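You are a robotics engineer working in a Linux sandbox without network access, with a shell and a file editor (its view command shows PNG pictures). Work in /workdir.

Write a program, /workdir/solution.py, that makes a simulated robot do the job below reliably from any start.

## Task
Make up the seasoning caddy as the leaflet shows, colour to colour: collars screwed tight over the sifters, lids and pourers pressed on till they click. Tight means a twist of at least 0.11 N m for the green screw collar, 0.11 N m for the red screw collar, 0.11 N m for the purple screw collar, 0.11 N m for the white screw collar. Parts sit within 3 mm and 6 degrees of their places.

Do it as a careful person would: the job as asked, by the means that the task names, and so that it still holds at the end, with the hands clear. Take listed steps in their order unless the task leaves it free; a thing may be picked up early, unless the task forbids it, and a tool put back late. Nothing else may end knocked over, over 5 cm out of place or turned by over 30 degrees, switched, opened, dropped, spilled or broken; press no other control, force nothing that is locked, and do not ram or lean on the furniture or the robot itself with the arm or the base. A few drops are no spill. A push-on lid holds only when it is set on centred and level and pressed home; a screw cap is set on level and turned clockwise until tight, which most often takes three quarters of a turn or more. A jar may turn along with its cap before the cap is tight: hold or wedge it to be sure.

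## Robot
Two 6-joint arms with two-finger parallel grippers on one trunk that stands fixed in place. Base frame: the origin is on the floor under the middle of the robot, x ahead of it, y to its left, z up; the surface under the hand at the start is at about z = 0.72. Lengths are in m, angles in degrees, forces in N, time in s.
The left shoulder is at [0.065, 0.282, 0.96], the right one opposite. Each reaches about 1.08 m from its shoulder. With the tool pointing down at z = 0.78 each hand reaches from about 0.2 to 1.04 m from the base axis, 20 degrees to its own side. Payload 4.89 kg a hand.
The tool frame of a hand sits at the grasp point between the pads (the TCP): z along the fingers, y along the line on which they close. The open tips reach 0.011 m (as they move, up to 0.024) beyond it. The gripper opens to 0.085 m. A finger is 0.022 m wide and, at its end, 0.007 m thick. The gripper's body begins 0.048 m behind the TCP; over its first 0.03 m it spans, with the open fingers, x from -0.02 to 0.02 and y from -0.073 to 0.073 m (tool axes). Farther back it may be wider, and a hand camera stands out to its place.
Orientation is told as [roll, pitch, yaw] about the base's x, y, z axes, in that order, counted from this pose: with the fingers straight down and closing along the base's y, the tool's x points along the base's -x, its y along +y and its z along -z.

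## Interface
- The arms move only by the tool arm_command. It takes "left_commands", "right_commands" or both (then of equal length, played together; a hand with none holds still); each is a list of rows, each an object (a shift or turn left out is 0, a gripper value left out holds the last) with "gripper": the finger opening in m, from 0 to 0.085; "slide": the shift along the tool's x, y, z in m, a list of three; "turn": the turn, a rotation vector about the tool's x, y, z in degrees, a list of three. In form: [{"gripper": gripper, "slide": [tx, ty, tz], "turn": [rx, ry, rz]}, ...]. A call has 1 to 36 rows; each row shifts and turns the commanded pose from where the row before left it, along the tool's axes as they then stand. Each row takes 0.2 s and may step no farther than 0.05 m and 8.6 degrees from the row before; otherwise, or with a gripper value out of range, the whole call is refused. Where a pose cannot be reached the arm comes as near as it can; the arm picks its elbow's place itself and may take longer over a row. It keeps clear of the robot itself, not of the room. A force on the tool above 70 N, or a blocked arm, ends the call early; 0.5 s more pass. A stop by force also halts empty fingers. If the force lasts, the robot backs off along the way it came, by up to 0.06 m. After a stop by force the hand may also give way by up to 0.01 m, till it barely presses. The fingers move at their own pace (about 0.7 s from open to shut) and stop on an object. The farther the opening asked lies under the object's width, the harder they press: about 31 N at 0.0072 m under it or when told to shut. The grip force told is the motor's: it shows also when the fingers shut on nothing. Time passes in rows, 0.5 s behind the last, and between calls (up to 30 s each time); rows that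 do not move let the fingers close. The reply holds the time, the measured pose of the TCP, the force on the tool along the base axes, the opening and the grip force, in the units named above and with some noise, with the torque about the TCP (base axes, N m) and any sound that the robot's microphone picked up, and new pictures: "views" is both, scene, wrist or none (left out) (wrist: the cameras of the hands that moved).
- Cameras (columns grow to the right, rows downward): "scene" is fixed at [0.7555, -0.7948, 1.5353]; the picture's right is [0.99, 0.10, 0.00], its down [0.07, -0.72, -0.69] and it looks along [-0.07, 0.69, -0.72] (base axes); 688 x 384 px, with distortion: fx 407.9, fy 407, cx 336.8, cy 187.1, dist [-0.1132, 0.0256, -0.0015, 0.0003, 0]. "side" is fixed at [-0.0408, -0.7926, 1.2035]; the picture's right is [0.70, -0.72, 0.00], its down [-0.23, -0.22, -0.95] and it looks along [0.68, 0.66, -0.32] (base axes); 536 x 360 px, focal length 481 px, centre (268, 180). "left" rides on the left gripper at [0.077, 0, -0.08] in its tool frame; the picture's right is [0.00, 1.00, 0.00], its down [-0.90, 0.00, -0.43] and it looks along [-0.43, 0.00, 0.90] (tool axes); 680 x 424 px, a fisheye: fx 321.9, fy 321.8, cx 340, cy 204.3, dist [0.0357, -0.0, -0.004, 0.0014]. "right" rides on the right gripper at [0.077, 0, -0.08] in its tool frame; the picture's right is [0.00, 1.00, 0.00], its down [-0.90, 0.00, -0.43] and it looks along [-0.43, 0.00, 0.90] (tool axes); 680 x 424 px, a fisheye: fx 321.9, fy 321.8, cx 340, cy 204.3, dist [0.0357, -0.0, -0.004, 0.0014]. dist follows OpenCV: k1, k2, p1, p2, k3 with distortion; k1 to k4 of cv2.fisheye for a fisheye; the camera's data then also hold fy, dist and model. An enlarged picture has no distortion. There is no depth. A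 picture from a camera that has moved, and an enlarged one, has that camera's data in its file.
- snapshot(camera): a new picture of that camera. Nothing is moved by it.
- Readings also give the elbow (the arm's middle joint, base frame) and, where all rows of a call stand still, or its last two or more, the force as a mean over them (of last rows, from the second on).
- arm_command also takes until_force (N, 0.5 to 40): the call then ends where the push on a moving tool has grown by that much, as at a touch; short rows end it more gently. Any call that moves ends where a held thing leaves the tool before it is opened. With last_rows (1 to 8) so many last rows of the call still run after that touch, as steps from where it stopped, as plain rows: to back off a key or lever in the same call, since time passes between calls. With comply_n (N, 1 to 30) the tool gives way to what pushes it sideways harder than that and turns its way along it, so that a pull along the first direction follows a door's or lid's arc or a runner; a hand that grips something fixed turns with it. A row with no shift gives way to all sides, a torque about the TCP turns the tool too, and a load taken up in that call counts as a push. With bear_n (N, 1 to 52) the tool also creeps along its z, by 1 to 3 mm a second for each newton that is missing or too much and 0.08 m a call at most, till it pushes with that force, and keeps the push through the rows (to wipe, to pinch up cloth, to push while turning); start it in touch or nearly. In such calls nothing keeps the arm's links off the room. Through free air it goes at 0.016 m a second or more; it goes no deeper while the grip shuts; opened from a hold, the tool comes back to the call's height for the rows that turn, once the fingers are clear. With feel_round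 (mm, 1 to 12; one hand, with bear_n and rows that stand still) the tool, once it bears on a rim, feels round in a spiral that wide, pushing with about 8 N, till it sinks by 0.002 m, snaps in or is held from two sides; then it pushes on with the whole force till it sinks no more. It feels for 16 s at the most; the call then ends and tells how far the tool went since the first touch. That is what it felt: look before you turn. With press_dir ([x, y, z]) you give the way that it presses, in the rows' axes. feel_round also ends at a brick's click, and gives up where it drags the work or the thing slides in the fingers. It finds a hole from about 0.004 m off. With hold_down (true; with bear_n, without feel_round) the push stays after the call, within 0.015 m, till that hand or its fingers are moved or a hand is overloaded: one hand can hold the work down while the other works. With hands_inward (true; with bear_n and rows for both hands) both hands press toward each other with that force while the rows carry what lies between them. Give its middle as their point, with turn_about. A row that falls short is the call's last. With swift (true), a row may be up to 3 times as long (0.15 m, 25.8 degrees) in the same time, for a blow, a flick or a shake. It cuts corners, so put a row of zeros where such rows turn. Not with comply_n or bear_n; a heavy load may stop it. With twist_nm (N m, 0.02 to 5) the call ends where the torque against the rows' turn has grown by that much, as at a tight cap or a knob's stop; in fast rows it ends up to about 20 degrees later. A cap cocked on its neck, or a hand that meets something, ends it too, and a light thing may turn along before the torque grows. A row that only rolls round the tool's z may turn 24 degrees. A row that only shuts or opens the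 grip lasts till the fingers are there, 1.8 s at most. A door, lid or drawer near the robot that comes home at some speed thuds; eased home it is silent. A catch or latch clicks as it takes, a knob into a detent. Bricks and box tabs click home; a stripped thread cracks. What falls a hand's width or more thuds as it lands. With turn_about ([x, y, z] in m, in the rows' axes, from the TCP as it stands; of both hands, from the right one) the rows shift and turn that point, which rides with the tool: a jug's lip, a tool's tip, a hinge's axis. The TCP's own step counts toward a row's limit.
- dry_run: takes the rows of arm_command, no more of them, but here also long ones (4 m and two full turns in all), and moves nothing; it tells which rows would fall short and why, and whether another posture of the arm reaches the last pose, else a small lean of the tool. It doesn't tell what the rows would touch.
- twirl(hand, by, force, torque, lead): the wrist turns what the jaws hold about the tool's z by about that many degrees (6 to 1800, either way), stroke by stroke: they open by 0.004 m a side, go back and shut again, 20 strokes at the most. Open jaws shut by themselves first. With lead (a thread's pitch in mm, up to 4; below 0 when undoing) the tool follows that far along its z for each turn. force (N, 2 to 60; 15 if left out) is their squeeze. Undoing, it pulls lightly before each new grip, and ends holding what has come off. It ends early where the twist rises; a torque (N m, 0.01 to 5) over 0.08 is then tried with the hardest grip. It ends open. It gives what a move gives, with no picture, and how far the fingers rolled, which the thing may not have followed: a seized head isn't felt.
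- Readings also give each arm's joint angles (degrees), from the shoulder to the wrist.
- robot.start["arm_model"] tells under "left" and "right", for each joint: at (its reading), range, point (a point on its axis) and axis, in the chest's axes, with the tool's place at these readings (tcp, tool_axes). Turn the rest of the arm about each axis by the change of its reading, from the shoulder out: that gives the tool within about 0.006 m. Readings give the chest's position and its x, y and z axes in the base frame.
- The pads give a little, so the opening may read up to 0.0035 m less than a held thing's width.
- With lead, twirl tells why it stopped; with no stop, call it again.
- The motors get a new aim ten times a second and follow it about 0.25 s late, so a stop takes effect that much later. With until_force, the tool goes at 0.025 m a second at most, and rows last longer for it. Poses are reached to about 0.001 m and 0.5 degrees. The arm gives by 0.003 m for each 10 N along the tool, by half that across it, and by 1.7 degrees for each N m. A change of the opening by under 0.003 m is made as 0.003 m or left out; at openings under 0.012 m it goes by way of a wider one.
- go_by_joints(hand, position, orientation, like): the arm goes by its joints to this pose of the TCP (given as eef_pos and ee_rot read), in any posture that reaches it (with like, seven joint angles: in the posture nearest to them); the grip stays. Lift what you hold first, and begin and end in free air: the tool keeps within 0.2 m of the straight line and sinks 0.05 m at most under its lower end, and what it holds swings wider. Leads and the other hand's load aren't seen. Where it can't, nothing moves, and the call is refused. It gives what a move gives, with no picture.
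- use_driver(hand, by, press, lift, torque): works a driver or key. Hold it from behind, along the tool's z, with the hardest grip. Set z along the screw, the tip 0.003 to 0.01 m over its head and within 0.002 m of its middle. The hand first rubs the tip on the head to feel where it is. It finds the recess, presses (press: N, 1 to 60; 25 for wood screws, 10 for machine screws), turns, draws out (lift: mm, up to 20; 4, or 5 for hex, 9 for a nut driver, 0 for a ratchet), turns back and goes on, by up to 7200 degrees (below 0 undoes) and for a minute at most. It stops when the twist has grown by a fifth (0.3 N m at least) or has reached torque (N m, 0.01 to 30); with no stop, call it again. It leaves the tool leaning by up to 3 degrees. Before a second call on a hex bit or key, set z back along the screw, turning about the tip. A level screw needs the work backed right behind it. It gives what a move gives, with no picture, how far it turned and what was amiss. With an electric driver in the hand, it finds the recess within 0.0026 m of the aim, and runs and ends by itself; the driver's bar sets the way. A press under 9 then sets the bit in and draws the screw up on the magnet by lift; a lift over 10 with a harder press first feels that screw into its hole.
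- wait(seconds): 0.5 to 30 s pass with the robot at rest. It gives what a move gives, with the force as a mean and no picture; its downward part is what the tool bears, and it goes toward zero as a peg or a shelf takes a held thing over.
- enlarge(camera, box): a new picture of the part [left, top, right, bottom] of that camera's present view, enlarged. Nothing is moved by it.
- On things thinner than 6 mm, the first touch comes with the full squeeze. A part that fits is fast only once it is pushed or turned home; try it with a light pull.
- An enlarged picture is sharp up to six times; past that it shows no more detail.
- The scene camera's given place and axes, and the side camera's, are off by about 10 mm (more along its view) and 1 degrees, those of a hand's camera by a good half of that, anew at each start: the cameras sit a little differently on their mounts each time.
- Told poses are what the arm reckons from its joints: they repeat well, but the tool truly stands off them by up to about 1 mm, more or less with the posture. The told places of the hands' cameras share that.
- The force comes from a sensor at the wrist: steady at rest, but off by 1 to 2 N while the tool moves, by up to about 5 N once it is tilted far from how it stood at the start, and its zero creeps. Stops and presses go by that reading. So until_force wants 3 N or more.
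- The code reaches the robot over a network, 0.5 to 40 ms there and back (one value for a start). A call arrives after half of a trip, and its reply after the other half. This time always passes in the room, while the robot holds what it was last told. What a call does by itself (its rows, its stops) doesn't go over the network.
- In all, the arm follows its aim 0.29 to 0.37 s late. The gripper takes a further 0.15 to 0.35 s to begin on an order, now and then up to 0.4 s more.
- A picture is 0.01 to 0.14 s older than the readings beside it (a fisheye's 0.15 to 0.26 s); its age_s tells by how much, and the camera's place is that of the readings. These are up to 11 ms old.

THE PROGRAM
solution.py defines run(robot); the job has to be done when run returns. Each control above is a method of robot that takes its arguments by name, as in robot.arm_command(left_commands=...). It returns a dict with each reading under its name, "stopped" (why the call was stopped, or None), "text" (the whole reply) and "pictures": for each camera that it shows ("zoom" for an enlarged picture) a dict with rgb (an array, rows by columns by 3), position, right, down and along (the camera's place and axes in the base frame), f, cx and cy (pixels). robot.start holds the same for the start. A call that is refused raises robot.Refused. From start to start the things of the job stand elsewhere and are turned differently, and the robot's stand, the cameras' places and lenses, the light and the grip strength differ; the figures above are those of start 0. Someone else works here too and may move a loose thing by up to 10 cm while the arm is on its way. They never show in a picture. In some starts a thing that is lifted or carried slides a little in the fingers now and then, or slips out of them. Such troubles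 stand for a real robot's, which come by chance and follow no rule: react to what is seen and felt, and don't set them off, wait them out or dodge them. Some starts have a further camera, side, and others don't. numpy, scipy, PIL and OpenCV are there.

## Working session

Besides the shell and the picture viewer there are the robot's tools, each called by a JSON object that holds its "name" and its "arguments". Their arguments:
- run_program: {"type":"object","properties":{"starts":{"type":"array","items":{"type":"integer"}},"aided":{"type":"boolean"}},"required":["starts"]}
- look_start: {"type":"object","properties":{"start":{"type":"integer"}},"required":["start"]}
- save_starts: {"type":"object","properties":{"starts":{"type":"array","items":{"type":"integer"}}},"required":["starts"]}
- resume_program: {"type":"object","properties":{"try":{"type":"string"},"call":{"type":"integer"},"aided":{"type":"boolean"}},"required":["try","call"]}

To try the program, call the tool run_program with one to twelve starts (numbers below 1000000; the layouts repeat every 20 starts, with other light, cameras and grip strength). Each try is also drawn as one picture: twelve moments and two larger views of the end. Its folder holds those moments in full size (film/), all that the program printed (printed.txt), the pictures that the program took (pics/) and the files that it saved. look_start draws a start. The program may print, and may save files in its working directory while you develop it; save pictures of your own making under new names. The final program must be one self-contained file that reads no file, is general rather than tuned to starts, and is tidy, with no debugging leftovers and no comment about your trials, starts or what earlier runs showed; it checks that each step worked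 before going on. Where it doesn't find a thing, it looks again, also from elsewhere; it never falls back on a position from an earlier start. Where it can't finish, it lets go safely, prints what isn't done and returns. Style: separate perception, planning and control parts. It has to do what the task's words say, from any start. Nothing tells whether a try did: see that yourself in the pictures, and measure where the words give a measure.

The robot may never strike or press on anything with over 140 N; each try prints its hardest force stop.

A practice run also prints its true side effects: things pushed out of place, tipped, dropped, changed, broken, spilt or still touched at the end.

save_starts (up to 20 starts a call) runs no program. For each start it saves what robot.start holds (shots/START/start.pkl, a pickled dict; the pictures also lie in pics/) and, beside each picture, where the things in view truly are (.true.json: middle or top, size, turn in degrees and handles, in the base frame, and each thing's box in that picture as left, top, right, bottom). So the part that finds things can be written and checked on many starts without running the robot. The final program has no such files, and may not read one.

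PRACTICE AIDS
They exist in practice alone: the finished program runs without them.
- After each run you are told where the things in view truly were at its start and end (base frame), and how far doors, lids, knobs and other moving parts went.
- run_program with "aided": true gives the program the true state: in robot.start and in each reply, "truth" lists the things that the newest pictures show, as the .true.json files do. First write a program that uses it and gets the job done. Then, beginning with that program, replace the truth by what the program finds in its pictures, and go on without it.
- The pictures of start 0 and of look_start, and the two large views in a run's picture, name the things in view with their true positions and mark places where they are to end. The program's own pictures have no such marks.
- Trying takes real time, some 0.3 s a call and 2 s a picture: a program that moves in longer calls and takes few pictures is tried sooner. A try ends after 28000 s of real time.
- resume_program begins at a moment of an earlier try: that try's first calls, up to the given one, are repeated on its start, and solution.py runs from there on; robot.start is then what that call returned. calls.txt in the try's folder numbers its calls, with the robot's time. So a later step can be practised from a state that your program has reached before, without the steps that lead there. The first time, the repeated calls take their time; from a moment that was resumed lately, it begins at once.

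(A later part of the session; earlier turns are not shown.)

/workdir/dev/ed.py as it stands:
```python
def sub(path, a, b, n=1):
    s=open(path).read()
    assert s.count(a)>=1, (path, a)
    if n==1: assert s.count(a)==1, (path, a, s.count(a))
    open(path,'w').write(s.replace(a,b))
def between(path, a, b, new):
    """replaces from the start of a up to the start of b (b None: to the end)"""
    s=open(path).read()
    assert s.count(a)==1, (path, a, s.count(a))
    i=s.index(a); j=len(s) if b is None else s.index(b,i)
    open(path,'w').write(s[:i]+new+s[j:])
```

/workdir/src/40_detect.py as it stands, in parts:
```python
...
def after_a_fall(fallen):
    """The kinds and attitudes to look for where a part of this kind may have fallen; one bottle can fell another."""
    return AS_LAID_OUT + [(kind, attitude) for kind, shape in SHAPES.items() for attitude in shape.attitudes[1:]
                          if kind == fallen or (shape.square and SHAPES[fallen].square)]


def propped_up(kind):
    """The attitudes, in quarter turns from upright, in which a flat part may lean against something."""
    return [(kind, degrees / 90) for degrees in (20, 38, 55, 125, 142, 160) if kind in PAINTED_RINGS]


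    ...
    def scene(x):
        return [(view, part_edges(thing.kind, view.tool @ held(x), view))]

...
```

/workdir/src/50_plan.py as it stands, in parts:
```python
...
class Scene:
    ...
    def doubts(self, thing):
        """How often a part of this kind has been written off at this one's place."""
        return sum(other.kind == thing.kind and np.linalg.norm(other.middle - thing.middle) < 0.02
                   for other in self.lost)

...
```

{"name": "run_program", "arguments": {"starts": [68,69,70,71,72,73,74,75,76,77,78,79]}}

```text
start 68: the program ran to its end; ended at 397 s after 284 calls; force stops 0; side effects: none; picture: runs/030_start68/film.png
truly, at the start (base frame, m): oak caddy middle [0.565, -0.05, 0.739], turned -90.0 degrees; oregano jar middle [0.397, -0.042, 0.763], turned -158.0 degrees; steel sifter middle [0.277, 0.071, 0.725], turned 159.0 degrees; chilli jar middle [0.718, -0.329, 0.763], turned -144.0 degrees; steel sifter middle [0.795, 0.232, 0.725], turned -105.0 degrees; garlic jar middle [0.384, -0.136, 0.763], turned -31.0 degrees; steel sifter middle [0.692, 0.283, 0.725], turned -148.0 degrees; parmesan jar middle [0.483, -0.301, 0.763], turned -98.0 degrees; steel sifter middle [0.576, 0.211, 0.725], turned 5.0 degrees; oil cruet middle [0.656, -0.247, 0.783], turned 34.0 degrees; vinegar cruet middle [0.561, -0.329, 0.783], turned 41.0 degrees; green screw collar middle [0.343, 0.296, 0.731], turned 54.0 degrees; green shaker lid middle [0.717, 0.067, 0.725], turned -53.0 degrees; red screw collar middle [0.594, 0.283, 0.731], turned -164.0 degrees; red shaker lid middle [0.404, 0.066, 0.725], turned 26.0 degrees; purple screw collar middle [0.727, 0.136, 0.731], turned 90.0 degrees
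truly, at the end (base frame, m): oak caddy middle [0.565, -0.05, 0.739], turned -90.0 degrees; oregano jar middle [0.524, 0.032, 0.773], turned 180.0 degrees; steel sifter middle [0.606, -0.132, 0.813], turned 129.0 degrees; chilli jar middle [0.524, -0.133, 0.773], turned 180.0 degrees; steel sifter middle [0.795, 0.232, 0.725], turned -105.0 degrees; garlic jar middle [0.605, 0.032, 0.773], turned -90.0 degrees; steel sifter middle [0.693, 0.286, 0.725], turned -147.0 degrees; parmesan jar middle [0.606, -0.132, 0.773], turned -90.0 degrees; steel sifter middle [0.605, 0.032, 0.813], turned 6.0 degrees; oil cruet middle [0.656, -0.247, 0.783], turned 34.0 degrees; vinegar cruet middle [0.561, -0.329, 0.783], turned 41.0 degrees; green screw collar middle [0.343, 0.296, 0.731], turned 54.0 degrees; green shaker lid middle [0.717, 0.067, 0.725], turned -53.0 degrees; red screw collar middle [0.594, 0.283, 0.731], turned -164.0 degrees; red shaker lid middle [0.404, 0.066, 0.725], turned 26.0 degrees; purple screw collar middle [0.727, 0.136, 0.731], turned 90.0 degrees
Trying again: the sifter is not where it was.
Traceback (most recent call last):
  File "solution.py", line 2441, in run
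    try: _run(robot)
         ~~~~^^^^^^^
  File "solution.py", line 2350, in run
    assemble(cell)
    ~~~~~~~~^^^^^^
  File "solution.py", line 2316, in assemble
    recover(cell, setback, *place)
    ~~~~~~~^^^^^^^^^^^^^^^^^^^^^^^
  File "solution.py", line 2455, in recover
    return _recover(cell, setback, *a)
  File "solution.py", line 2432, in g
    r = f(cell, *a, **k)
  File "solution.py", line 2286, in recover
    look_round(cell, thing)
    ~~~~~~~~~~^^^^^^^^^^^^^
  File "solution.py", line 2432, in g
    r = f(cell, *a, **k)
  File "solution.py", line 1853, in look_round
    sought = after_a_fall(thing.kind) + propped_up(thing.kind) * (scene.doubts(thing) > 1)
                                        ~~~~~~~~~~~~~~~~~~~~~~~^~~~~~~~~~~~~~~~~~~~~~~~~~~
TypeError: can't multiply sequence by non-int of type 'numpy.bool'

start 69: the program ran to its end; ended at 403 s after 298 calls; force stops 0; side effects: none; picture: runs/030_start69/film.png
truly, at the start (base frame, m): oak caddy middle [0.526, -0.056, 0.739], turned -87.0 degrees; oregano jar middle [0.316, -0.047, 0.763], turned -4.0 degrees; steel sifter middle [0.558, 0.219, 0.725], turned -120.0 degrees; chilli jar middle [0.334, -0.37, 0.763], turned 70.0 degrees; steel sifter middle [0.778, 0.281, 0.725], turned -120.0 degrees; garlic jar middle [0.482, -0.322, 0.763], turned 173.0 degrees; steel sifter middle [0.481, 0.306, 0.725], turned -77.0 degrees; parmesan jar middle [0.538, -0.248, 0.763], turned -2.0 degrees; steel sifter middle [0.693, 0.247, 0.725], turned -170.0 degrees; oil cruet middle [0.556, -0.367, 0.783], turned 99.0 degrees; vinegar cruet middle [0.618, -0.264, 0.783], turned -123.0 degrees; green screw collar middle [0.437, 0.222, 0.731], turned 113.0 degrees; green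 shaker lid middle [0.33, 0.179, 0.725], turned 102.0 degrees; red screw collar middle [0.521, 0.141, 0.731], turned -135.0 degrees; red shaker lid middle [0.639, 0.152, 0.725], turned 158.0 degrees; purple screw collar middle [0.676, -0.007, 0.731], turned -156.0 degrees
truly, at the end (base frame, m): oak caddy middle [0.526, -0.056, 0.739], turned -87.0 degrees; oregano jar middle [0.481, 0.024, 0.773], turned -88.0 degrees; steel sifter middle [0.57, -0.136, 0.813], turned -135.0 degrees; chilli jar middle [0.488, -0.14, 0.773], turned 93.0 degrees; steel sifter middle [0.778, 0.281, 0.725], turned -120.0 degrees; garlic jar middle [0.563, 0.028, 0.773], turned -178.0 degrees; steel sifter middle [0.563, 0.027, 0.813], turned -91.0 degrees; parmesan jar middle [0.571, -0.136, 0.773], turned 3.0 degrees; steel sifter middle [0.753, 0.205, 0.725], turned -167.0 degrees; oil cruet middle [0.556, -0.367, 0.783], turned 99.0 degrees; vinegar cruet middle [0.618, -0.264, 0.783], turned -123.0 degrees; green screw collar middle [0.437, 0.222, 0.731], turned 113.0 degrees; green shaker lid middle [0.33, 0.179, 0.725], turned 102.0 degrees; red screw collar middle [0.521, 0.141, 0.731], turned -135.0 degrees; red shaker lid middle [0.639, 0.152, 0.725], turned 158.0 degrees; purple screw collar middle [0.676, -0.007, 0.731], turned -156.0 degrees
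Trying again: the sifter is not where it was.
Traceback (most recent call last):
  File "solution.py", line 2441, in run
    try: _run(robot)
         ~~~~^^^^^^^
  File "solution.py", line 2350, in run
    assemble(cell)
    ~~~~~~~~^^^^^^
  File "solution.py", line 2316, in assemble
    recover(cell, setback, *place)
    ~~~~~~~^^^^^^^^^^^^^^^^^^^^^^^
  File "solution.py", line 2455, in recover
    return _recover(cell, setback, *a)
  File "solution.py", line 2432, in g
    r = f(cell, *a, **k)
  File "solution.py", line 2286, in recover
    look_round(cell, thing)
    ~~~~~~~~~~^^^^^^^^^^^^^
  File "solution.py", line 2432, in g
    r = f(cell, *a, **k)
  File "solution.py", line 1853, in look_round
    sought = after_a_fall(thing.kind) + propped_up(thing.kind) * (scene.doubts(thing) > 1)
                                        ~~~~~~~~~~~~~~~~~~~~~~~^~~~~~~~~~~~~~~~~~~~~~~~~~~
TypeError: can't multiply sequence by non-int of type 'numpy.bool'

start 70: the program ran to its end; ended at 1519 s after 955 calls; force stops 0; side effects: none; picture: runs/030_start70/film.png
truly, at the start (base frame, m): oak caddy middle [0.515, -0.1, 0.739], turned -90.0 degrees; oregano jar middle [0.448, -0.381, 0.763], turned -43.0 degrees; steel sifter middle [0.596, 0.233, 0.725], turned 94.0 degrees; chilli jar middle [0.48, -0.294, 0.763], turned -11.0 degrees; steel sifter middle [0.246, 0.164, 0.725], turned 158.0 degrees; garlic jar middle [0.652, -0.333, 0.763], turned 110.0 degrees; steel sifter middle [0.335, 0.151, 0.725], turned -65.0 degrees; parmesan jar middle [0.266, -0.222, 0.763], turned 1.0 degrees; steel sifter middle [0.666, 0.198, 0.725], turned 179.0 degrees; oil cruet middle [0.636, -0.416, 0.783], turned 167.0 degrees; vinegar cruet middle [0.668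, -0.048, 0.783], turned -127.0 degrees; green screw collar middle [0.681, 0.121, 0.731], turned 85.0 degrees; green shaker lid middle [0.575, 0.126, 0.725], turned 117.0 degrees; red screw collar middle [0.47, 0.253, 0.731], turned 0.0 degrees; red shaker lid middle [0.37, -0.048, 0.725], turned -48.0 degrees; purple screw collar middle [0.752, 0.218, 0.731], turned 16.0 degrees
truly, at the end (base frame, m): oak caddy middle [0.515, -0.1, 0.739], turned -90.0 degrees; oregano jar middle [0.474, -0.018, 0.773], turned -92.0 degrees; steel sifter middle [0.474, -0.183, 0.813], turned 82.0 degrees; chilli jar middle [0.473, -0.182, 0.773], turned -90.0 degrees; steel sifter middle [0.555, -0.182, 0.813], turned 111.0 degrees; garlic jar middle [0.556, -0.018, 0.773], turned 0.0 degrees; steel sifter middle [0.556, -0.017, 0.813], turned -80.0 degrees; parmesan jar middle [0.555, -0.182, 0.773], turned 0.0 degrees; steel sifter middle [0.474, -0.018, 0.813], turned 176.0 degrees; oil cruet middle [0.474, -0.1, 0.793], turned 180.0 degrees; vinegar cruet middle [0.556, -0.101, 0.793], turned -90.0 degrees; green screw collar middle [0.474, -0.018, 0.817], turned -56.0 degrees; green shaker lid middle [0.474, -0.018, 0.827], turned 117.0 degrees; red screw collar middle [0.473, -0.182, 0.817], turned -94.0 degrees; red shaker lid middle [0.473, -0.182, 0.827], turned -46.0 degrees; purple screw collar middle [0.556, -0.018, 0.817], turned -110.0 degrees
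The caddy is made up.

start 71: the program ran to its end; ended at 1562 s after 962 calls; force stops 0; side effects: none; picture: runs/030_start71/film.png
truly, at the start (base frame, m): oak caddy middle [0.518, -0.105, 0.739], turned -92.0 degrees; oregano jar middle [0.53, -0.29, 0.763], turned -87.0 degrees; steel sifter middle [0.287, 0.051, 0.725], turned -108.0 degrees; chilli jar middle [0.491, -0.384, 0.763], turned -55.0 degrees; steel sifter middle [0.354, -0.057, 0.725], turned -140.0 degrees; garlic jar middle [0.288, -0.277, 0.763], turned 130.0 degrees; steel sifter middle [0.344, 0.255, 0.725], turned -81.0 degrees; parmesan jar middle [0.376, -0.365, 0.763], turned 152.0 degrees; steel sifter middle [0.744, 0.172, 0.725], turned -54.0 degrees; oil cruet middle [0.598, -0.393, 0.783], turned 143.0 degrees; vinegar cruet middle [0.662, -0.264, 0.783], turned -49.0 degrees; green screw collar middle [0.631, 0.196, 0.731], turned 65.0 degrees; green shaker lid middle [0.529, 0.147, 0.725], turned -113.0 degrees; red screw collar middle [0.425, 0.221, 0.731], turned -51.0 degrees; red shaker lid middle [0.666, -0.126, 0.725], turned -119.0 degrees; purple screw collar middle [0.532, 0.247, 0.731], turned -80.0 degrees
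truly, at the end (base frame, m): oak caddy middle [0.518, -0.105, 0.739], turned -93.0 degrees; oregano jar middle [0.48, -0.019, 0.773], turned 178.0 degrees; steel sifter middle [0.563, -0.024, 0.813], turned -126.0 degrees; chilli jar middle [0.473, -0.185, 0.773], turned -92.0 degrees; steel sifter middle [0.555, -0.188, 0.813], turned -159.0 degrees; garlic jar middle [0.563, -0.025, 0.773], turned 87.0 degrees; steel sifter middle [0.473, -0.185, 0.813], turned -115.0 degrees; parmesan jar middle [0.555, -0.188, 0.773], turned 178.0 degrees; steel sifter middle [0.48, -0.02, 0.813], turned 168.0 degrees; oil cruet middle [0.477, -0.102, 0.793], turned 177.0 degrees; vinegar cruet middle [0.559, -0.107, 0.793], turned -3.0 degrees; green screw collar middle [0.48, -0.019, 0.817], turned 61.0 degrees; green shaker lid middle [0.48, -0.019, 0.828], turned -116.0 degrees; red screw collar middle [0.473, -0.185, 0.817], turned -150.0 degrees; red shaker lid middle [0.473, -0.185, 0.827], turned -91.0 degrees; purple screw collar middle [0.563, -0.025, 0.817], turned -160.0 degrees
The caddy is made up.

start 72: the program ran to its end; ended at 489 s after 355 calls; force stops 0; side effects: none; picture: runs/030_start72/film.png
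truly, at the start (base frame, m): oak caddy middle [0.615, -0.15, 0.739], turned -90.0 degrees; oregano jar middle [0.761, -0.306, 0.763], turned 135.0 degrees; steel sifter middle [0.755, -0.032, 0.725], turned -167.0 degrees; chilli jar middle [0.369, -0.308, 0.763], turned 57.0 degrees; steel sifter middle [0.634, 0.129, 0.725], turned 65.0 degrees; garlic jar middle [0.721, -0.439, 0.763], turned 141.0 degrees; steel sifter middle [0.519, 0.187, 0.725], turned -42.0 degrees; parmesan jar middle [0.483, -0.452, 0.763], turned -106.0 degrees; steel sifter middle [0.818, 0.111, 0.725], turned 16.0 degrees; oil cruet middle [0.822, -0.447, 0.783], turned -179.0 degrees; vinegar cruet middle [0.646, -0.343, 0.783], turned 45.0 degrees; green screw collar middle [0.741, 0.135, 0.731], turned -119.0 degrees; green shaker lid middle [0.642, 0.207, 0.725], turned -44.0 degrees; red screw collar middle [0.388, 0.115, 0.731], turned -101.0 degrees; red shaker lid middle [0.533, 0.078, 0.725], turned 90.0 degrees; purple screw collar middle [0.341, -0.02, 0.731], turned 58.0 degrees
truly, at the end (base frame, m): oak caddy middle [0.615, -0.15, 0.739], turned -90.0 degrees; oregano jar middle [0.573, -0.068, 0.773], turned 90.0 degrees; steel sifter middle [0.573, -0.232, 0.813], turned -137.0 degrees; chilli jar middle [0.574, -0.232, 0.773], turned 0.0 degrees; steel sifter middle [0.655, -0.233, 0.813], turned 35.0 degrees; garlic jar middle [0.656, -0.068, 0.773], turned 90.0 degrees; steel sifter middle [0.516, 0.15, 0.725], turned -41.0 degrees; parmesan jar middle [0.656, -0.232, 0.773], turned -90.0 degrees; steel sifter middle [0.656, -0.068, 0.813], turned -27.0 degrees; oil cruet middle [0.822, -0.447, 0.783], turned -179.0 degrees; vinegar cruet middle [0.646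, -0.343, 0.783], turned 45.0 degrees; green screw collar middle [0.741, 0.135, 0.731], turned -119.0 degrees; green shaker lid middle [0.642, 0.207, 0.725], turned -44.0 degrees; red screw collar middle [0.388, 0.115, 0.731], turned -101.0 degrees; red shaker lid middle [0.533, 0.078, 0.725], turned 90.0 degrees; purple screw collar middle [0.341, -0.02, 0.731], turned 58.0 degrees
Trying again: the right arm was stopped: stopped in row 4 (right hand): the held thing left the tool; the commanded pose is now the measured one.
Traceback (most recent call last):
  File "solution.py", line 2441, in run
    try: _run(robot)
         ~~~~^^^^^^^
  File "solution.py", line 2350, in run
    assemble(cell)
    ~~~~~~~~^^^^^^
  File "solution.py", line 2316, in assemble
    recover(cell, setback, *place)
    ~~~~~~~^^^^^^^^^^^^^^^^^^^^^^^
  File "solution.py", line 2455, in recover
    return _recover(cell, setback, *a)
  File "solution.py", line 2432, in g
    r = f(cell, *a, **k)
  File "solution.py", line 2286, in recover
    look_round(cell, thing)
    ~~~~~~~~~~^^^^^^^^^^^^^
  File "solution.py", line 2432, in g
    r = f(cell, *a, **k)
  File "solution.py", line 1853, in look_round
    sought = after_a_fall(thing.kind) + propped_up(thing.kind) * (scene.doubts(thing) > 1)
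                                        ~~~~~~~~~~~~~~~~~~~~~~~^~~~~~~~~~~~~~~~~~~~~~~~~~~
TypeError: can't multiply sequence by non-int of type 'numpy.bool'

start 73: the program ran to its end; ended at 442 s after 315 calls; force stops 0; side effects: none; picture: runs/030_start73/film.png
truly, at the start (base frame, m): oak caddy middle [0.665, -0.15, 0.739], turned -90.0 degrees; oregano jar middle [0.552, -0.352, 0.763], turned -164.0 degrees; steel sifter middle [0.7, 0.021, 0.725], turned 169.0 degrees; chilli jar middle [0.801, -0.295, 0.763], turned 77.0 degrees; steel sifter middle [0.439, -0.054, 0.725], turned 121.0 degrees; garlic jar middle [0.527, -0.44, 0.763], turned -157.0 degrees; steel sifter middle [0.802, 0.061, 0.725], turned -107.0 degrees; parmesan jar middle [0.527, -0.141, 0.763], turned 60.0 degrees; steel sifter middle [0.894, 0.105, 0.725], turned 28.0 degrees; oil cruet middle [0.941, -0.42, 0.783], turned 71.0 degrees; vinegar cruet middle [0.657, -0.359, 0.783], turned -132.0 degrees; green screw collar middle [0.74, 0.197, 0.731], turned 100.0 degrees; green shaker lid middle [0.827, 0.131, 0.725], turned 15.0 degrees; red screw collar middle [0.54, 0.175, 0.731], turned -64.0 degrees; red shaker lid middle [0.799, -0.013, 0.725], turned -104.0 degrees; purple screw collar middle [0.917, 0.188, 0.731], turned -28.0 degrees
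truly, at the end (base frame, m): oak caddy middle [0.665, -0.15, 0.739], turned -90.0 degrees; oregano jar middle [0.624, -0.068, 0.773], turned -180.0 degrees; steel sifter middle [0.7, 0.021, 0.725], turned 169.0 degrees; chilli jar middle [0.624, -0.231, 0.773], turned 90.0 degrees; steel sifter middle [0.704, -0.233, 0.813], turned 92.0 degrees; garlic jar middle [0.705, -0.068, 0.773], turned 180.0 degrees; steel sifter middle [0.748, 0.06, 0.725], turned -103.0 degrees; parmesan jar middle [0.705, -0.232, 0.773], turned 0.0 degrees; steel sifter middle [0.705, -0.068, 0.813], turned 72.0 degrees; oil cruet middle [0.941, -0.42, 0.783], turned 71.0 degrees; vinegar cruet middle [0.657, -0.359, 0.783], turned -132.0 degrees; green screw collar middle [0.74, 0.197, 0.731], turned 100.0 degrees; green shaker lid middle [0.827, 0.131, 0.725], turned 15.0 degrees; red screw collar middle [0.54, 0.175, 0.731], turned -64.0 degrees; red shaker lid middle [0.799, -0.013, 0.725], turned -104.0 degrees; purple screw collar middle [0.917, 0.188, 0.731], turned -28.0 degrees
Trying again: the sifter is not where it was.
Traceback (most recent call last):
  File "solution.py", line 2441, in run
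    try: _run(robot)
         ~~~~^^^^^^^
  File "solution.py", line 2350, in run
    assemble(cell)
    ~~~~~~~~^^^^^^
  File "solution.py", line 2316, in assemble
    recover(cell, setback, *place)
    ~~~~~~~^^^^^^^^^^^^^^^^^^^^^^^
  File "solution.py", line 2455, in recover
    return _recover(cell, setback, *a)
  File "solution.py", line 2432, in g
    r = f(cell, *a, **k)
  File "solution.py", line 2286, in recover
    look_round(cell, thing)
    ~~~~~~~~~~^^^^^^^^^^^^^
  File "solution.py", line 2432, in g
    r = f(cell, *a, **k)
  File "solution.py", line 1853, in look_round
    sought = after_a_fall(thing.kind) + propped_up(thing.kind) * (scene.doubts(thing) > 1)
                                        ~~~~~~~~~~~~~~~~~~~~~~~^~~~~~~~~~~~~~~~~~~~~~~~~~~
TypeError: can't multiply sequence by non-int of type 'numpy.bool'

start 74: the program ran to its end; ended at 1659 s after 1031 calls; force stops 0; side effects: none; picture: runs/030_start74/film.png
truly, at the start (base frame, m): oak caddy middle [0.486, -0.199, 0.739], turned -174.0 degrees; oregano jar middle [0.664, -0.356, 0.763], turned -37.0 degrees; steel sifter middle [0.387, -0.034, 0.725], turned 34.0 degrees; chilli jar middle [0.734, -0.491, 0.763], turned 156.0 degrees; steel sifter middle [0.781, 0.109, 0.725], turned -154.0 degrees; garlic jar middle [0.558, -0.42, 0.763], turned -6.0 degrees; steel sifter middle [0.667, 0.181, 0.725], turned 79.0 degrees; parmesan jar middle [0.336, -0.355, 0.763], turned -33.0 degrees; steel sifter middle [0.387, 0.127, 0.725], turned -9.0 degrees; oil cruet middle [0.641, -0.47, 0.783], turned 90.0 degrees; vinegar cruet middle [0.394, -0.491, 0.783], turned -159.0 degrees; green screw collar middle [0.645, 0.104, 0.731], turned 70.0 degrees; green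 shaker lid middle [0.6, 0.191, 0.725], turned -167.0 degrees; red screw collar middle [0.563, 0.094, 0.731], turned 55.0 degrees; red shaker lid middle [0.834, 0.18, 0.725], turned 59.0 degrees; purple screw collar middle [0.52, 0.173, 0.731], turned 165.0 degrees
truly, at the end (base frame, m): oak caddy middle [0.486, -0.199, 0.739], turned -175.0 degrees; oregano jar middle [0.564, -0.151, 0.773], turned 95.0 degrees; steel sifter middle [0.407, -0.247, 0.813], turned 15.0 degrees; chilli jar middle [0.4, -0.165, 0.773], turned -79.0 degrees; steel sifter middle [0.565, -0.151, 0.813], turned 167.0 degrees; garlic jar middle [0.571, -0.232, 0.773], turned 11.0 degrees; steel sifter middle [0.4, -0.166, 0.813], turned 76.0 degrees; parmesan jar middle [0.408, -0.247, 0.773], turned -79.0 degrees; steel sifter middle [0.571, -0.232, 0.813], turned -44.0 degrees; oil cruet middle [0.482, -0.158, 0.793], turned -175.0 degrees; vinegar cruet middle [0.49, -0.239, 0.793], turned -175.0 degrees; green screw collar middle [0.564, -0.151, 0.817], turned -16.0 degrees; green shaker lid middle [0.564, -0.151, 0.827], turned -176.0 degrees; red screw collar middle [0.4, -0.165, 0.817], turned 2.0 degrees; red shaker lid middle [0.4, -0.165, 0.827], turned 28.0 degrees; purple screw collar middle [0.571, -0.232, 0.817], turned 155.0 degrees
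undo white [-0.01, -0.09, -0.12, -0.11, -0.66, -0.83, -0.54, -0.28, -0.1]
undo purple [0.0, -0.13, -0.18, -0.01, -0.01, -0.18, -0.01, -0.17, -0.15]
undo red [-0.01, -0.13, -0.46, -0.78, -0.56, -0.33, -0.13, -0.06, -0.04]
Traceback (most recent call last):
  File "solution.py", line 2473, in withdraw
    hover_over(cell, 'collar', colour, 0); arm.close_on(round_collar(cell, colour, 0.0)); T = []
                                                        ~~~~~~~~~~~~^^^^^^^^^^^^^^^^^^^
  File "solution.py", line 2214, in round_collar
    raise Setback(f"no room for the fingers round the {collar}")
<run_path>.Setback: no room for the fingers round the green collar
The caddy is made up.

start 75: the program ran to its end; ended at 1381 s after 873 calls; force stops 0; side effects: none; picture: runs/030_start75/film.png
truly, at the start (base frame, m): oak caddy middle [0.615, -0.25, 0.739], turned -90.0 degrees; oregano jar middle [0.455, -0.375, 0.763], turned -39.0 degrees; steel sifter middle [0.47, -0.094, 0.725], turned -156.0 degrees; chilli jar middle [0.435, -0.503, 0.763], turned -72.0 degrees; steel sifter middle [0.632, -0.065, 0.725], turned 69.0 degrees; garlic jar middle [0.754, -0.568, 0.763], turned 155.0 degrees; steel sifter middle [0.694, 0.044, 0.725], turned 82.0 degrees; parmesan jar middle [0.532, -0.505, 0.763], turned -17.0 degrees; steel sifter middle [0.77, -0.066, 0.725], turned 69.0 degrees; oil cruet middle [0.685, -0.48, 0.783], turned 128.0 degrees; vinegar cruet middle [0.761, -0.388, 0.783], turned -168.0 degrees; green screw collar middle [0.552, -0.053, 0.731], turned -106.0 degrees; green shaker lid middle [0.465, 0.033, 0.725], turned -126.0 degrees; red screw collar middle [0.572, 0.017, 0.731], turned -97.0 degrees; red shaker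 lid middle [0.704, -0.035, 0.725], turned 77.0 degrees; purple screw collar middle [0.953, 0.024, 0.731], turned 44.0 degrees
truly, at the end (base frame, m): oak caddy middle [0.615, -0.25, 0.739], turned -91.0 degrees; oregano jar middle [0.576, -0.167, 0.773], turned -93.0 degrees; steel sifter middle [0.655, -0.332, 0.813], turned 172.0 degrees; chilli jar middle [0.572, -0.331, 0.773], turned -91.0 degrees; steel sifter middle [0.657, -0.168, 0.813], turned 157.0 degrees; garlic jar middle [0.658, -0.168, 0.773], turned 179.0 degrees; steel sifter middle [0.573, -0.332, 0.813], turned 67.0 degrees; parmesan jar middle [0.655, -0.333, 0.773], turned -3.0 degrees; steel sifter middle [0.575, -0.167, 0.813], turned 65.0 degrees; oil cruet middle [0.574, -0.249, 0.793], turned 89.0 degrees; vinegar cruet middle [0.656, -0.251, 0.793], turned -91.0 degrees; green screw collar middle [0.576, -0.167, 0.817], turned -110.0 degrees; green shaker lid middle [0.576, -0.167, 0.828], turned -141.0 degrees; red screw collar middle [0.572, -0.331, 0.817], turned 163.0 degrees; red shaker lid middle [0.572, -0.331, 0.827], turned 61.0 degrees; purple screw collar middle [0.658, -0.168, 0.817], turned 123.0 degrees
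The caddy is made up.

start 76: the program ran to its end; ended at 1374 s after 868 calls; force stops 0; side effects: none; picture: runs/030_start76/film.png
truly, at the start (base frame, m): oak caddy middle [0.515, -0.15, 0.739], turned -90.0 degrees; oregano jar middle [0.28, -0.332, 0.763], turned -98.0 degrees; steel sifter middle [0.665, -0.174, 0.725], turned -30.0 degrees; chilli jar middle [0.432, -0.397, 0.763], turned -46.0 degrees; steel sifter middle [0.512, 0.114, 0.725], turned 105.0 degrees; garlic jar middle [0.676, -0.268, 0.763], turned -8.0 degrees; steel sifter middle [0.535, 0.21, 0.725], turned 13.0 degrees; parmesan jar middle [0.32, -0.132, 0.763], turned -87.0 degrees; steel sifter middle [0.658, 0.2, 0.725], turned -18.0 degrees; oil cruet middle [0.531, -0.405, 0.783], turned 175.0 degrees; vinegar cruet middle [0.65, -0.423, 0.783], turned -105.0 degrees; green screw collar middle [0.347, 0.117, 0.731], turned 67.0 degrees; green shaker lid middle [0.449, 0.064, 0.725], turned 98.0 degrees; red screw collar middle [0.622, 0.123, 0.731], turned 144.0 degrees; red shaker lid middle [0.545, 0.05, 0.725], turned -97.0 degrees; purple screw collar middle [0.681, -0.035, 0.731], turned 179.0 degrees
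truly, at the end (base frame, m): oak caddy middle [0.515, -0.15, 0.739], turned -90.0 degrees; oregano jar middle [0.474, -0.068, 0.773], turned -92.0 degrees; steel sifter middle [0.474, -0.232, 0.813], turned -1.0 degrees; chilli jar middle [0.474, -0.232, 0.773], turned -90.0 degrees; steel sifter middle [0.556, -0.233, 0.813], turned 74.0 degrees; garlic jar middle [0.556, -0.067, 0.773], turned -1.0 degrees; steel sifter middle [0.557, -0.067, 0.813], turned -18.0 degrees; parmesan jar middle [0.556, -0.232, 0.773], turned -92.0 degrees; steel sifter middle [0.474, -0.068, 0.813], turned -19.0 degrees; oil cruet middle [0.474, -0.15, 0.793], turned 180.0 degrees; vinegar cruet middle [0.556, -0.15, 0.793], turned 0.0 degrees; green screw collar middle [0.474, -0.068, 0.817], turned 0.0 degrees; green shaker lid middle [0.474, -0.068, 0.827], turned 98.0 degrees; red screw collar middle [0.474, -0.232, 0.817], turned 62.0 degrees; red shaker lid middle [0.474, -0.232, 0.827], turned -97.0 degrees; purple screw collar middle [0.556, -0.067, 0.817], turned 155.0 degrees
Trying again: the purple collar has shifted in the fingers.
Trying again: the right arm was stopped: stopped in row 8 (right hand): the held thing left the tool; the commanded pose is now the measured one.
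Traceback (most recent call last):
  File "solution.py", line 2441, in run
    try: _run(robot)
         ~~~~^^^^^^^
  File "solution.py", line 2350, in run
    assemble(cell)
    ~~~~~~~~^^^^^^
  File "solution.py", line 2316, in assemble
    recover(cell, setback, *place)
    ~~~~~~~^^^^^^^^^^^^^^^^^^^^^^^
  File "solution.py", line 2455, in recover
    return _recover(cell, setback, *a)
  File "solution.py", line 2432, in g
    r = f(cell, *a, **k)
  File "solution.py", line 2286, in recover
    look_round(cell, thing)
    ~~~~~~~~~~^^^^^^^^^^^^^
  File "solution.py", line 2432, in g
    r = f(cell, *a, **k)
  File "solution.py", line 1853, in look_round
    sought = after_a_fall(thing.kind) + propped_up(thing.kind) * (scene.doubts(thing) > 1)
                                        ~~~~~~~~~~~~~~~~~~~~~~~^~~~~~~~~~~~~~~~~~~~~~~~~~~
TypeError: can't multiply sequence by non-int of type 'numpy.bool'

start 77: the program ran to its end; ended at 1484 s after 922 calls; force stops 0; side effects: none; picture: runs/030_start77/film.png
truly, at the start (base frame, m): oak caddy middle [0.515, -0.15, 0.739], turned -90.0 degrees; oregano jar middle [0.525, -0.343, 0.763], turned -3.0 degrees; steel sifter middle [0.807, 0.131, 0.725], turned -138.0 degrees; chilli jar middle [0.374, -0.493, 0.763], turned 5.0 degrees; steel sifter middle [0.604, 0.056, 0.725], turned 96.0 degrees; garlic jar middle [0.658, -0.471, 0.763], turned 176.0 degrees; steel sifter middle [0.884, 0.144, 0.725], turned 129.0 degrees; parmesan jar middle [0.286, -0.241, 0.763], turned 167.0 degrees; steel sifter middle [0.668, 0.206, 0.725], turned -20.0 degrees; oil cruet middle [0.537, -0.474, 0.783], turned 27.0 degrees; vinegar cruet middle [0.38, -0.399, 0.783], turned 31.0 degrees; green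 screw collar middle [0.482, 0.11, 0.731], turned 13.0 degrees; green shaker lid middle [0.488, 0.198, 0.725], turned -72.0 degrees; red screw collar middle [0.415, 0.217, 0.731], turned 64.0 degrees; red shaker lid middle [0.666, -0.137, 0.725], turned -76.0 degrees; purple screw collar middle [0.646, -0.334, 0.731], turned 89.0 degrees
truly, at the end (base frame, m): oak caddy middle [0.515, -0.15, 0.739], turned -90.0 degrees; oregano jar middle [0.475, -0.068, 0.773], turned 0.0 degrees; steel sifter middle [0.557, -0.067, 0.813], turned -125.0 degrees; chilli jar middle [0.473, -0.231, 0.773], turned -90.0 degrees; steel sifter middle [0.557, -0.232, 0.813], turned 66.0 degrees; garlic jar middle [0.557, -0.068, 0.773], turned 178.0 degrees; steel sifter middle [0.474, -0.067, 0.813], turned 69.0 degrees; parmesan jar middle [0.556, -0.232, 0.773], turned 88.0 degrees; steel sifter middle [0.473, -0.231, 0.813], turned -35.0 degrees; oil cruet middle [0.474, -0.15, 0.793], turned 0.0 degrees; vinegar cruet middle [0.557, -0.151, 0.793], turned 90.0 degrees; green screw collar middle [0.475, -0.068, 0.817], turned -49.0 degrees; green shaker lid middle [0.475, -0.068, 0.827], turned -88.0 degrees; red screw collar middle [0.473, -0.231, 0.817], turned -29.0 degrees; red shaker lid middle [0.473, -0.231, 0.827], turned -76.0 degrees; purple screw collar middle [0.557, -0.068, 0.817], turned 37.0 degrees
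Traceback (most recent call last):
  File "solution.py", line 2473, in withdraw
    hover_over(cell, 'collar', colour, 0); arm.close_on(round_collar(cell, colour, 0.0)); T = []
                                                        ~~~~~~~~~~~~^^^^^^^^^^^^^^^^^^^
  File "solution.py", line 2214, in round_collar
    raise Setback(f"no room for the fingers round the {collar}")
<run_path>.Setback: no room for the fingers round the white collar
The caddy is made up.

start 78: the program ran to its end; ended at 1506 s after 943 calls; force stops 0; side effects: none; picture: runs/030_start78/film.png
truly, at the start (base frame, m): oak caddy middle [0.565, -0.15, 0.739], turned -90.0 degrees; oregano jar middle [0.706, -0.252, 0.763], turned -131.0 degrees; steel sifter middle [0.411, 0.072, 0.725], turned 176.0 degrees; chilli jar middle [0.499, -0.467, 0.763], turned -74.0 degrees; steel sifter middle [0.651, 0.053, 0.725], turned 150.0 degrees; garlic jar middle [0.552, -0.36, 0.763], turned 124.0 degrees; steel sifter middle [0.762, 0.158, 0.725], turned 77.0 degrees; parmesan jar middle [0.386, -0.316, 0.763], turned -54.0 degrees; steel sifter middle [0.619, 0.121, 0.725], turned -133.0 degrees; oil cruet middle [0.664, -0.417, 0.783], turned -92.0 degrees; vinegar cruet middle [0.755, -0.457, 0.783], turned -102.0 degrees; green screw collar middle [0.583, 0.195, 0.731], turned -85.0 degrees; green shaker lid middle [0.482, 0.131, 0.725], turned 51.0 degrees; red screw collar middle [0.554, 0.039, 0.731], turned 65.0 degrees; red shaker lid middle [0.663, 0.213, 0.725], turned -144.0 degrees; purple screw collar middle [0.725, 0.084, 0.731], turned -7.0 degrees
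truly, at the end (base frame, m): oak caddy middle [0.565, -0.15, 0.739], turned -90.0 degrees; oregano jar middle [0.524, -0.068, 0.773], turned -180.0 degrees; steel sifter middle [0.605, -0.232, 0.813], turned 138.0 degrees; chilli jar middle [0.524, -0.232, 0.773], turned -84.0 degrees; steel sifter middle [0.524, -0.232, 0.813], turned 126.0 degrees; garlic jar middle [0.606, -0.068, 0.773], turned 96.0 degrees; steel sifter middle [0.523, -0.068, 0.813], turned 39.0 degrees; parmesan jar middle [0.606, -0.232, 0.773], turned -84.0 degrees; steel sifter middle [0.606, -0.068, 0.813], turned -141.0 degrees; oil cruet middle [0.525, -0.149, 0.793], turned -90.0 degrees; vinegar cruet middle [0.606, -0.15, 0.793], turned 0.0 degrees; green screw collar middle [0.524, -0.068, 0.817], turned -165.0 degrees; green shaker lid middle [0.524, -0.068, 0.827], turned 35.0 degrees; red screw collar middle [0.524, -0.232, 0.817], turned -6.0 degrees; red shaker lid middle [0.524, -0.232, 0.827], turned -148.0 degrees; purple screw collar middle [0.606, -0.068, 0.817], turned -62.0 degrees
undo white [0.01, -0.2, -0.87, -0.63, -0.37, -0.15, -0.07, -0.03, -0.02]
undo purple [0.01, 0.01, -0.44, -0.47, -0.37, -0.23, -0.23, -0.2, -0.3]
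undo red [0.02, -0.06, -0.65, -0.38, -0.17, -0.07, -0.03, 0.0, 0.01]
Traceback (most recent call last):
  File "solution.py", line 2473, in withdraw
    hover_over(cell, 'collar', colour, 0); arm.close_on(round_collar(cell, colour, 0.0)); T = []
                                                        ~~~~~~~~~~~~^^^^^^^^^^^^^^^^^^^
  File "solution.py", line 2214, in round_collar
    raise Setback(f"no room for the fingers round the {collar}")
<run_path>.Setback: no room for the fingers round the green collar
The caddy is made up.

start 79: the program ran to its end; ended at 319 s after 211 calls; force stops 0; side effects: none; picture: runs/030_start79/film.png
truly, at the start (base frame, m): oak caddy middle [0.565, -0.15, 0.739], turned -90.0 degrees; oregano jar middle [0.501, -0.329, 0.763], turned -114.0 degrees; steel sifter middle [0.425, -0.102, 0.725], turned 64.0 degrees; chilli jar middle [0.58, -0.386, 0.763], turned 83.0 degrees; steel sifter middle [0.568, 0.045, 0.725], turned -29.0 degrees; garlic jar middle [0.7, -0.387, 0.763], turned 90.0 degrees; steel sifter middle [0.405, -0.031, 0.725], turned -45.0 degrees; parmesan jar middle [0.386, -0.382, 0.763], turned -39.0 degrees; steel sifter middle [0.561, 0.117, 0.725], turned -155.0 degrees; oil cruet middle [0.372, -0.298, 0.783], turned -177.0 degrees; vinegar cruet middle [0.808, -0.439, 0.783], turned -95.0 degrees; green screw collar middle [0.87, 0.151, 0.731], turned 84.0 degrees; green shaker lid middle [0.72, -0.089, 0.725], turned -124.0 degrees; red screw collar middle [0.483, 0.202, 0.731], turned 78.0 degrees; red shaker lid middle [0.501, 0.044, 0.725], turned -3.0 degrees; purple screw collar middle [0.721, 0.169, 0.731], turned -22.0 degrees
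truly, at the end (base frame, m): oak caddy middle [0.565, -0.15, 0.739], turned -90.0 degrees; oregano jar middle [0.523, -0.068, 0.773], turned -180.0 degrees; steel sifter middle [0.425, -0.102, 0.725], turned 64.0 degrees; chilli jar middle [0.524, -0.232, 0.773], turned 90.0 degrees; steel sifter middle [0.568, 0.045, 0.725], turned -29.0 degrees; garlic jar middle [0.605, -0.068, 0.773], turned 90.0 degrees; steel sifter middle [0.405, -0.031, 0.725], turned -45.0 degrees; parmesan jar middle [0.606, -0.232, 0.773], turned 0.0 degrees; steel sifter middle [0.633, 0.131, 0.725], turned -155.0 degrees; oil cruet middle [0.372, -0.298, 0.783], turned -177.0 degrees; vinegar cruet middle [0.808, -0.439, 0.783], turned -95.0 degrees; green screw collar middle [0.87, 0.151, 0.731], turned 84.0 degrees; green shaker lid middle [0.72, -0.089, 0.725], turned -124.0 degrees; red screw collar middle [0.483, 0.202, 0.731], turned 78.0 degrees; red shaker lid middle [0.501, 0.044, 0.725], turned -3.0 degrees; purple screw collar middle [0.721, 0.169, 0.731], turned -22.0 degrees
Trying again: the sifter is not where it was.
Traceback (most recent call last):
  File "solution.py", line 2441, in run
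    try: _run(robot)
         ~~~~^^^^^^^
  File "solution.py", line 2350, in run
    assemble(cell)
    ~~~~~~~~^^^^^^
  File "solution.py", line 2316, in assemble
    recover(cell, setback, *place)
    ~~~~~~~^^^^^^^^^^^^^^^^^^^^^^^
  File "solution.py", line 2455, in recover
    return _recover(cell, setback, *a)
  File "solution.py", line 2432, in g
    r = f(cell, *a, **k)
  File "solution.py", line 2286, in recover
    look_round(cell, thing)
    ~~~~~~~~~~^^^^^^^^^^^^^
  File "solution.py", line 2432, in g
    r = f(cell, *a, **k)
  File "solution.py", line 1853, in look_round
    sought = after_a_fall(thing.kind) + propped_up(thing.kind) * (scene.doubts(thing) > 1)
                                        ~~~~~~~~~~~~~~~~~~~~~~~^~~~~~~~~~~~~~~~~~~~~~~~~~~
TypeError: can't multiply sequence by non-int of type 'numpy.bool'
```

```bash
cd /workdir && export PYTHONPATH=$PYTHONPATH:dev && python3 - <<'EOF'
from ed import *
sub('src/70_look.py','''    sought = after_a_fall(thing.kind) + propped_up(thing.kind) * (scene.doubts(thing) > 1)
''','''    sought = after_a_fall(thing.kind) + (propped_up(thing.kind) if scene.doubts(thing) > 1 else [])
''')
EOF
grep -l -i "crack" runs/*/trace.txt | head; grep -h "heard" runs/0[23]*/trace.txt | grep -o "heard[^']*" | sed 's/[0-9.]\+/N/g' | sort | uniq -c | sort -rn | head; grep -n -A9 "work_on collar purple" runs/030_start74/trace.txt | cut -c1-200 | head -5; grep "twirl" runs/030_start74/trace.txt runs/030_start78/trace.txt | cut -c1-700
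```

```text
    278 heard: snap
     18 heard: thud
126:# 659.3 work_on collar purple
127-# 659.3 take right purple collar ([519.7, 174.2, 744.7], 45, 'lean', 0)
128- pic 106 table purple collar [520.1, 173.4, 720.0] d [0.5, -0.8] 0.0 q 0.9
129- pic 107 table purple collar [519.9, 173.4, 720.0] d [-0.3, -0.0] 0.0 q 0.9
130- pic 108 hand purple collar [0.1, 0.0, 25.2] d [-0.1, 0.0, 0.0] [0.0, 0.0, 0.0] q 0.81 w 0.0467
runs/030_start74/trace.txt:    634.6 twirl {'hand': 'right', 'by': 1260, 'force': 20, 'torque': 0.25, 'lead': 3.0} [407.6, -247.9, 831.0] F [0.1, 0.3, -0.1] T [-0.04, 0.01, -0.01] w 0.0685 ['fingers rolled: 788.0', 'strokes: 7', 'stopped: the twist at the wrist rose to the torque asked for']
runs/030_start74/trace.txt:    764.5 twirl {'hand': 'right', 'by': 1260, 'force': 20, 'torque': 0.25, 'lead': 3.0} [571.6, -231.7, 832.2] F [0.0, 0.6, 0.0] T [-0.09, 0.0, 0.0] w 0.0693 ['fingers rolled: 738.0', 'strokes: 7', 'stopped: the twist at the wrist rose to the torque asked for']
runs/030_start74/trace.txt:    891.2 twirl {'hand': 'right', 'by': 1260, 'force': 20, 'torque': 0.25, 'lead': 3.0} [400.3, -165.3, 832.2] F [-0.1, 0.6, -0.2] T [-0.08, 0.0, 0.02] w 0.0685 ['fingers rolled: 789.0', 'strokes: 7', 'stopped: the twist at the wrist rose to the torque asked for']
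runs/030_start74/trace.txt:    1016.0 twirl {'hand': 'right', 'by': 1260, 'force': 20, 'torque': 0.25, 'lead': 3.0} [563.8, -150.5, 831.3] F [-0.4, 0.6, -0.2] T [-0.08, -0.05, 0.01] w 0.0695 ['fingers rolled: 785.0', 'strokes: 7', 'stopped: the twist at the wrist rose to the torque asked for']
runs/030_start78/trace.txt:    556.6 twirl {'hand': 'right', 'by': 1260, 'force': 20, 'torque': 0.25, 'lead': 3.0} [606.0, -231.2, 831.6] F [-0.3, 0.8, 0.7] T [-0.12, -0.05, 0.01] w 0.0689 ['fingers rolled: 780.0', 'strokes: 7', 'stopped: the twist at the wrist rose to the torque asked for']
runs/030_start78/trace.txt:    675.8 twirl {'hand': 'right', 'by': 1260, 'force': 20, 'torque': 0.25, 'lead': 3.0} [606.5, -67.5, 831.0] F [0.2, 0.1, 0.8] T [-0.01, 0.01, 0.0] w 0.0689 ['fingers rolled: 780.0', 'strokes: 7', 'stopped: the twist at the wrist rose to the torque asked for']
runs/030_start78/trace.txt:    787.3 twirl {'hand': 'right', 'by': 1260, 'force': 20, 'torque': 0.25, 'lead': 3.0} [522.9, -231.3, 831.0] F [0.0, -0.3, 1.3] T [0.05, -0.01, -0.01] w 0.0692 ['fingers rolled: 781.0', 'strokes: 7', 'stopped: the twist at the wrist rose to the torque asked for']
runs/030_start78/trace.txt:    910.9 twirl {'hand': 'right', 'by': 1260, 'force': 20, 'torque': 0.25, 'lead': 3.0} [523.8, -67.3, 831.2] F [0.8, 0.5, 1.1] T [-0.05, 0.08, 0.0] w 0.0692 ['fingers rolled: 780.0', 'strokes: 7', 'stopped: the twist at the wrist rose to the torque asked for']
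```

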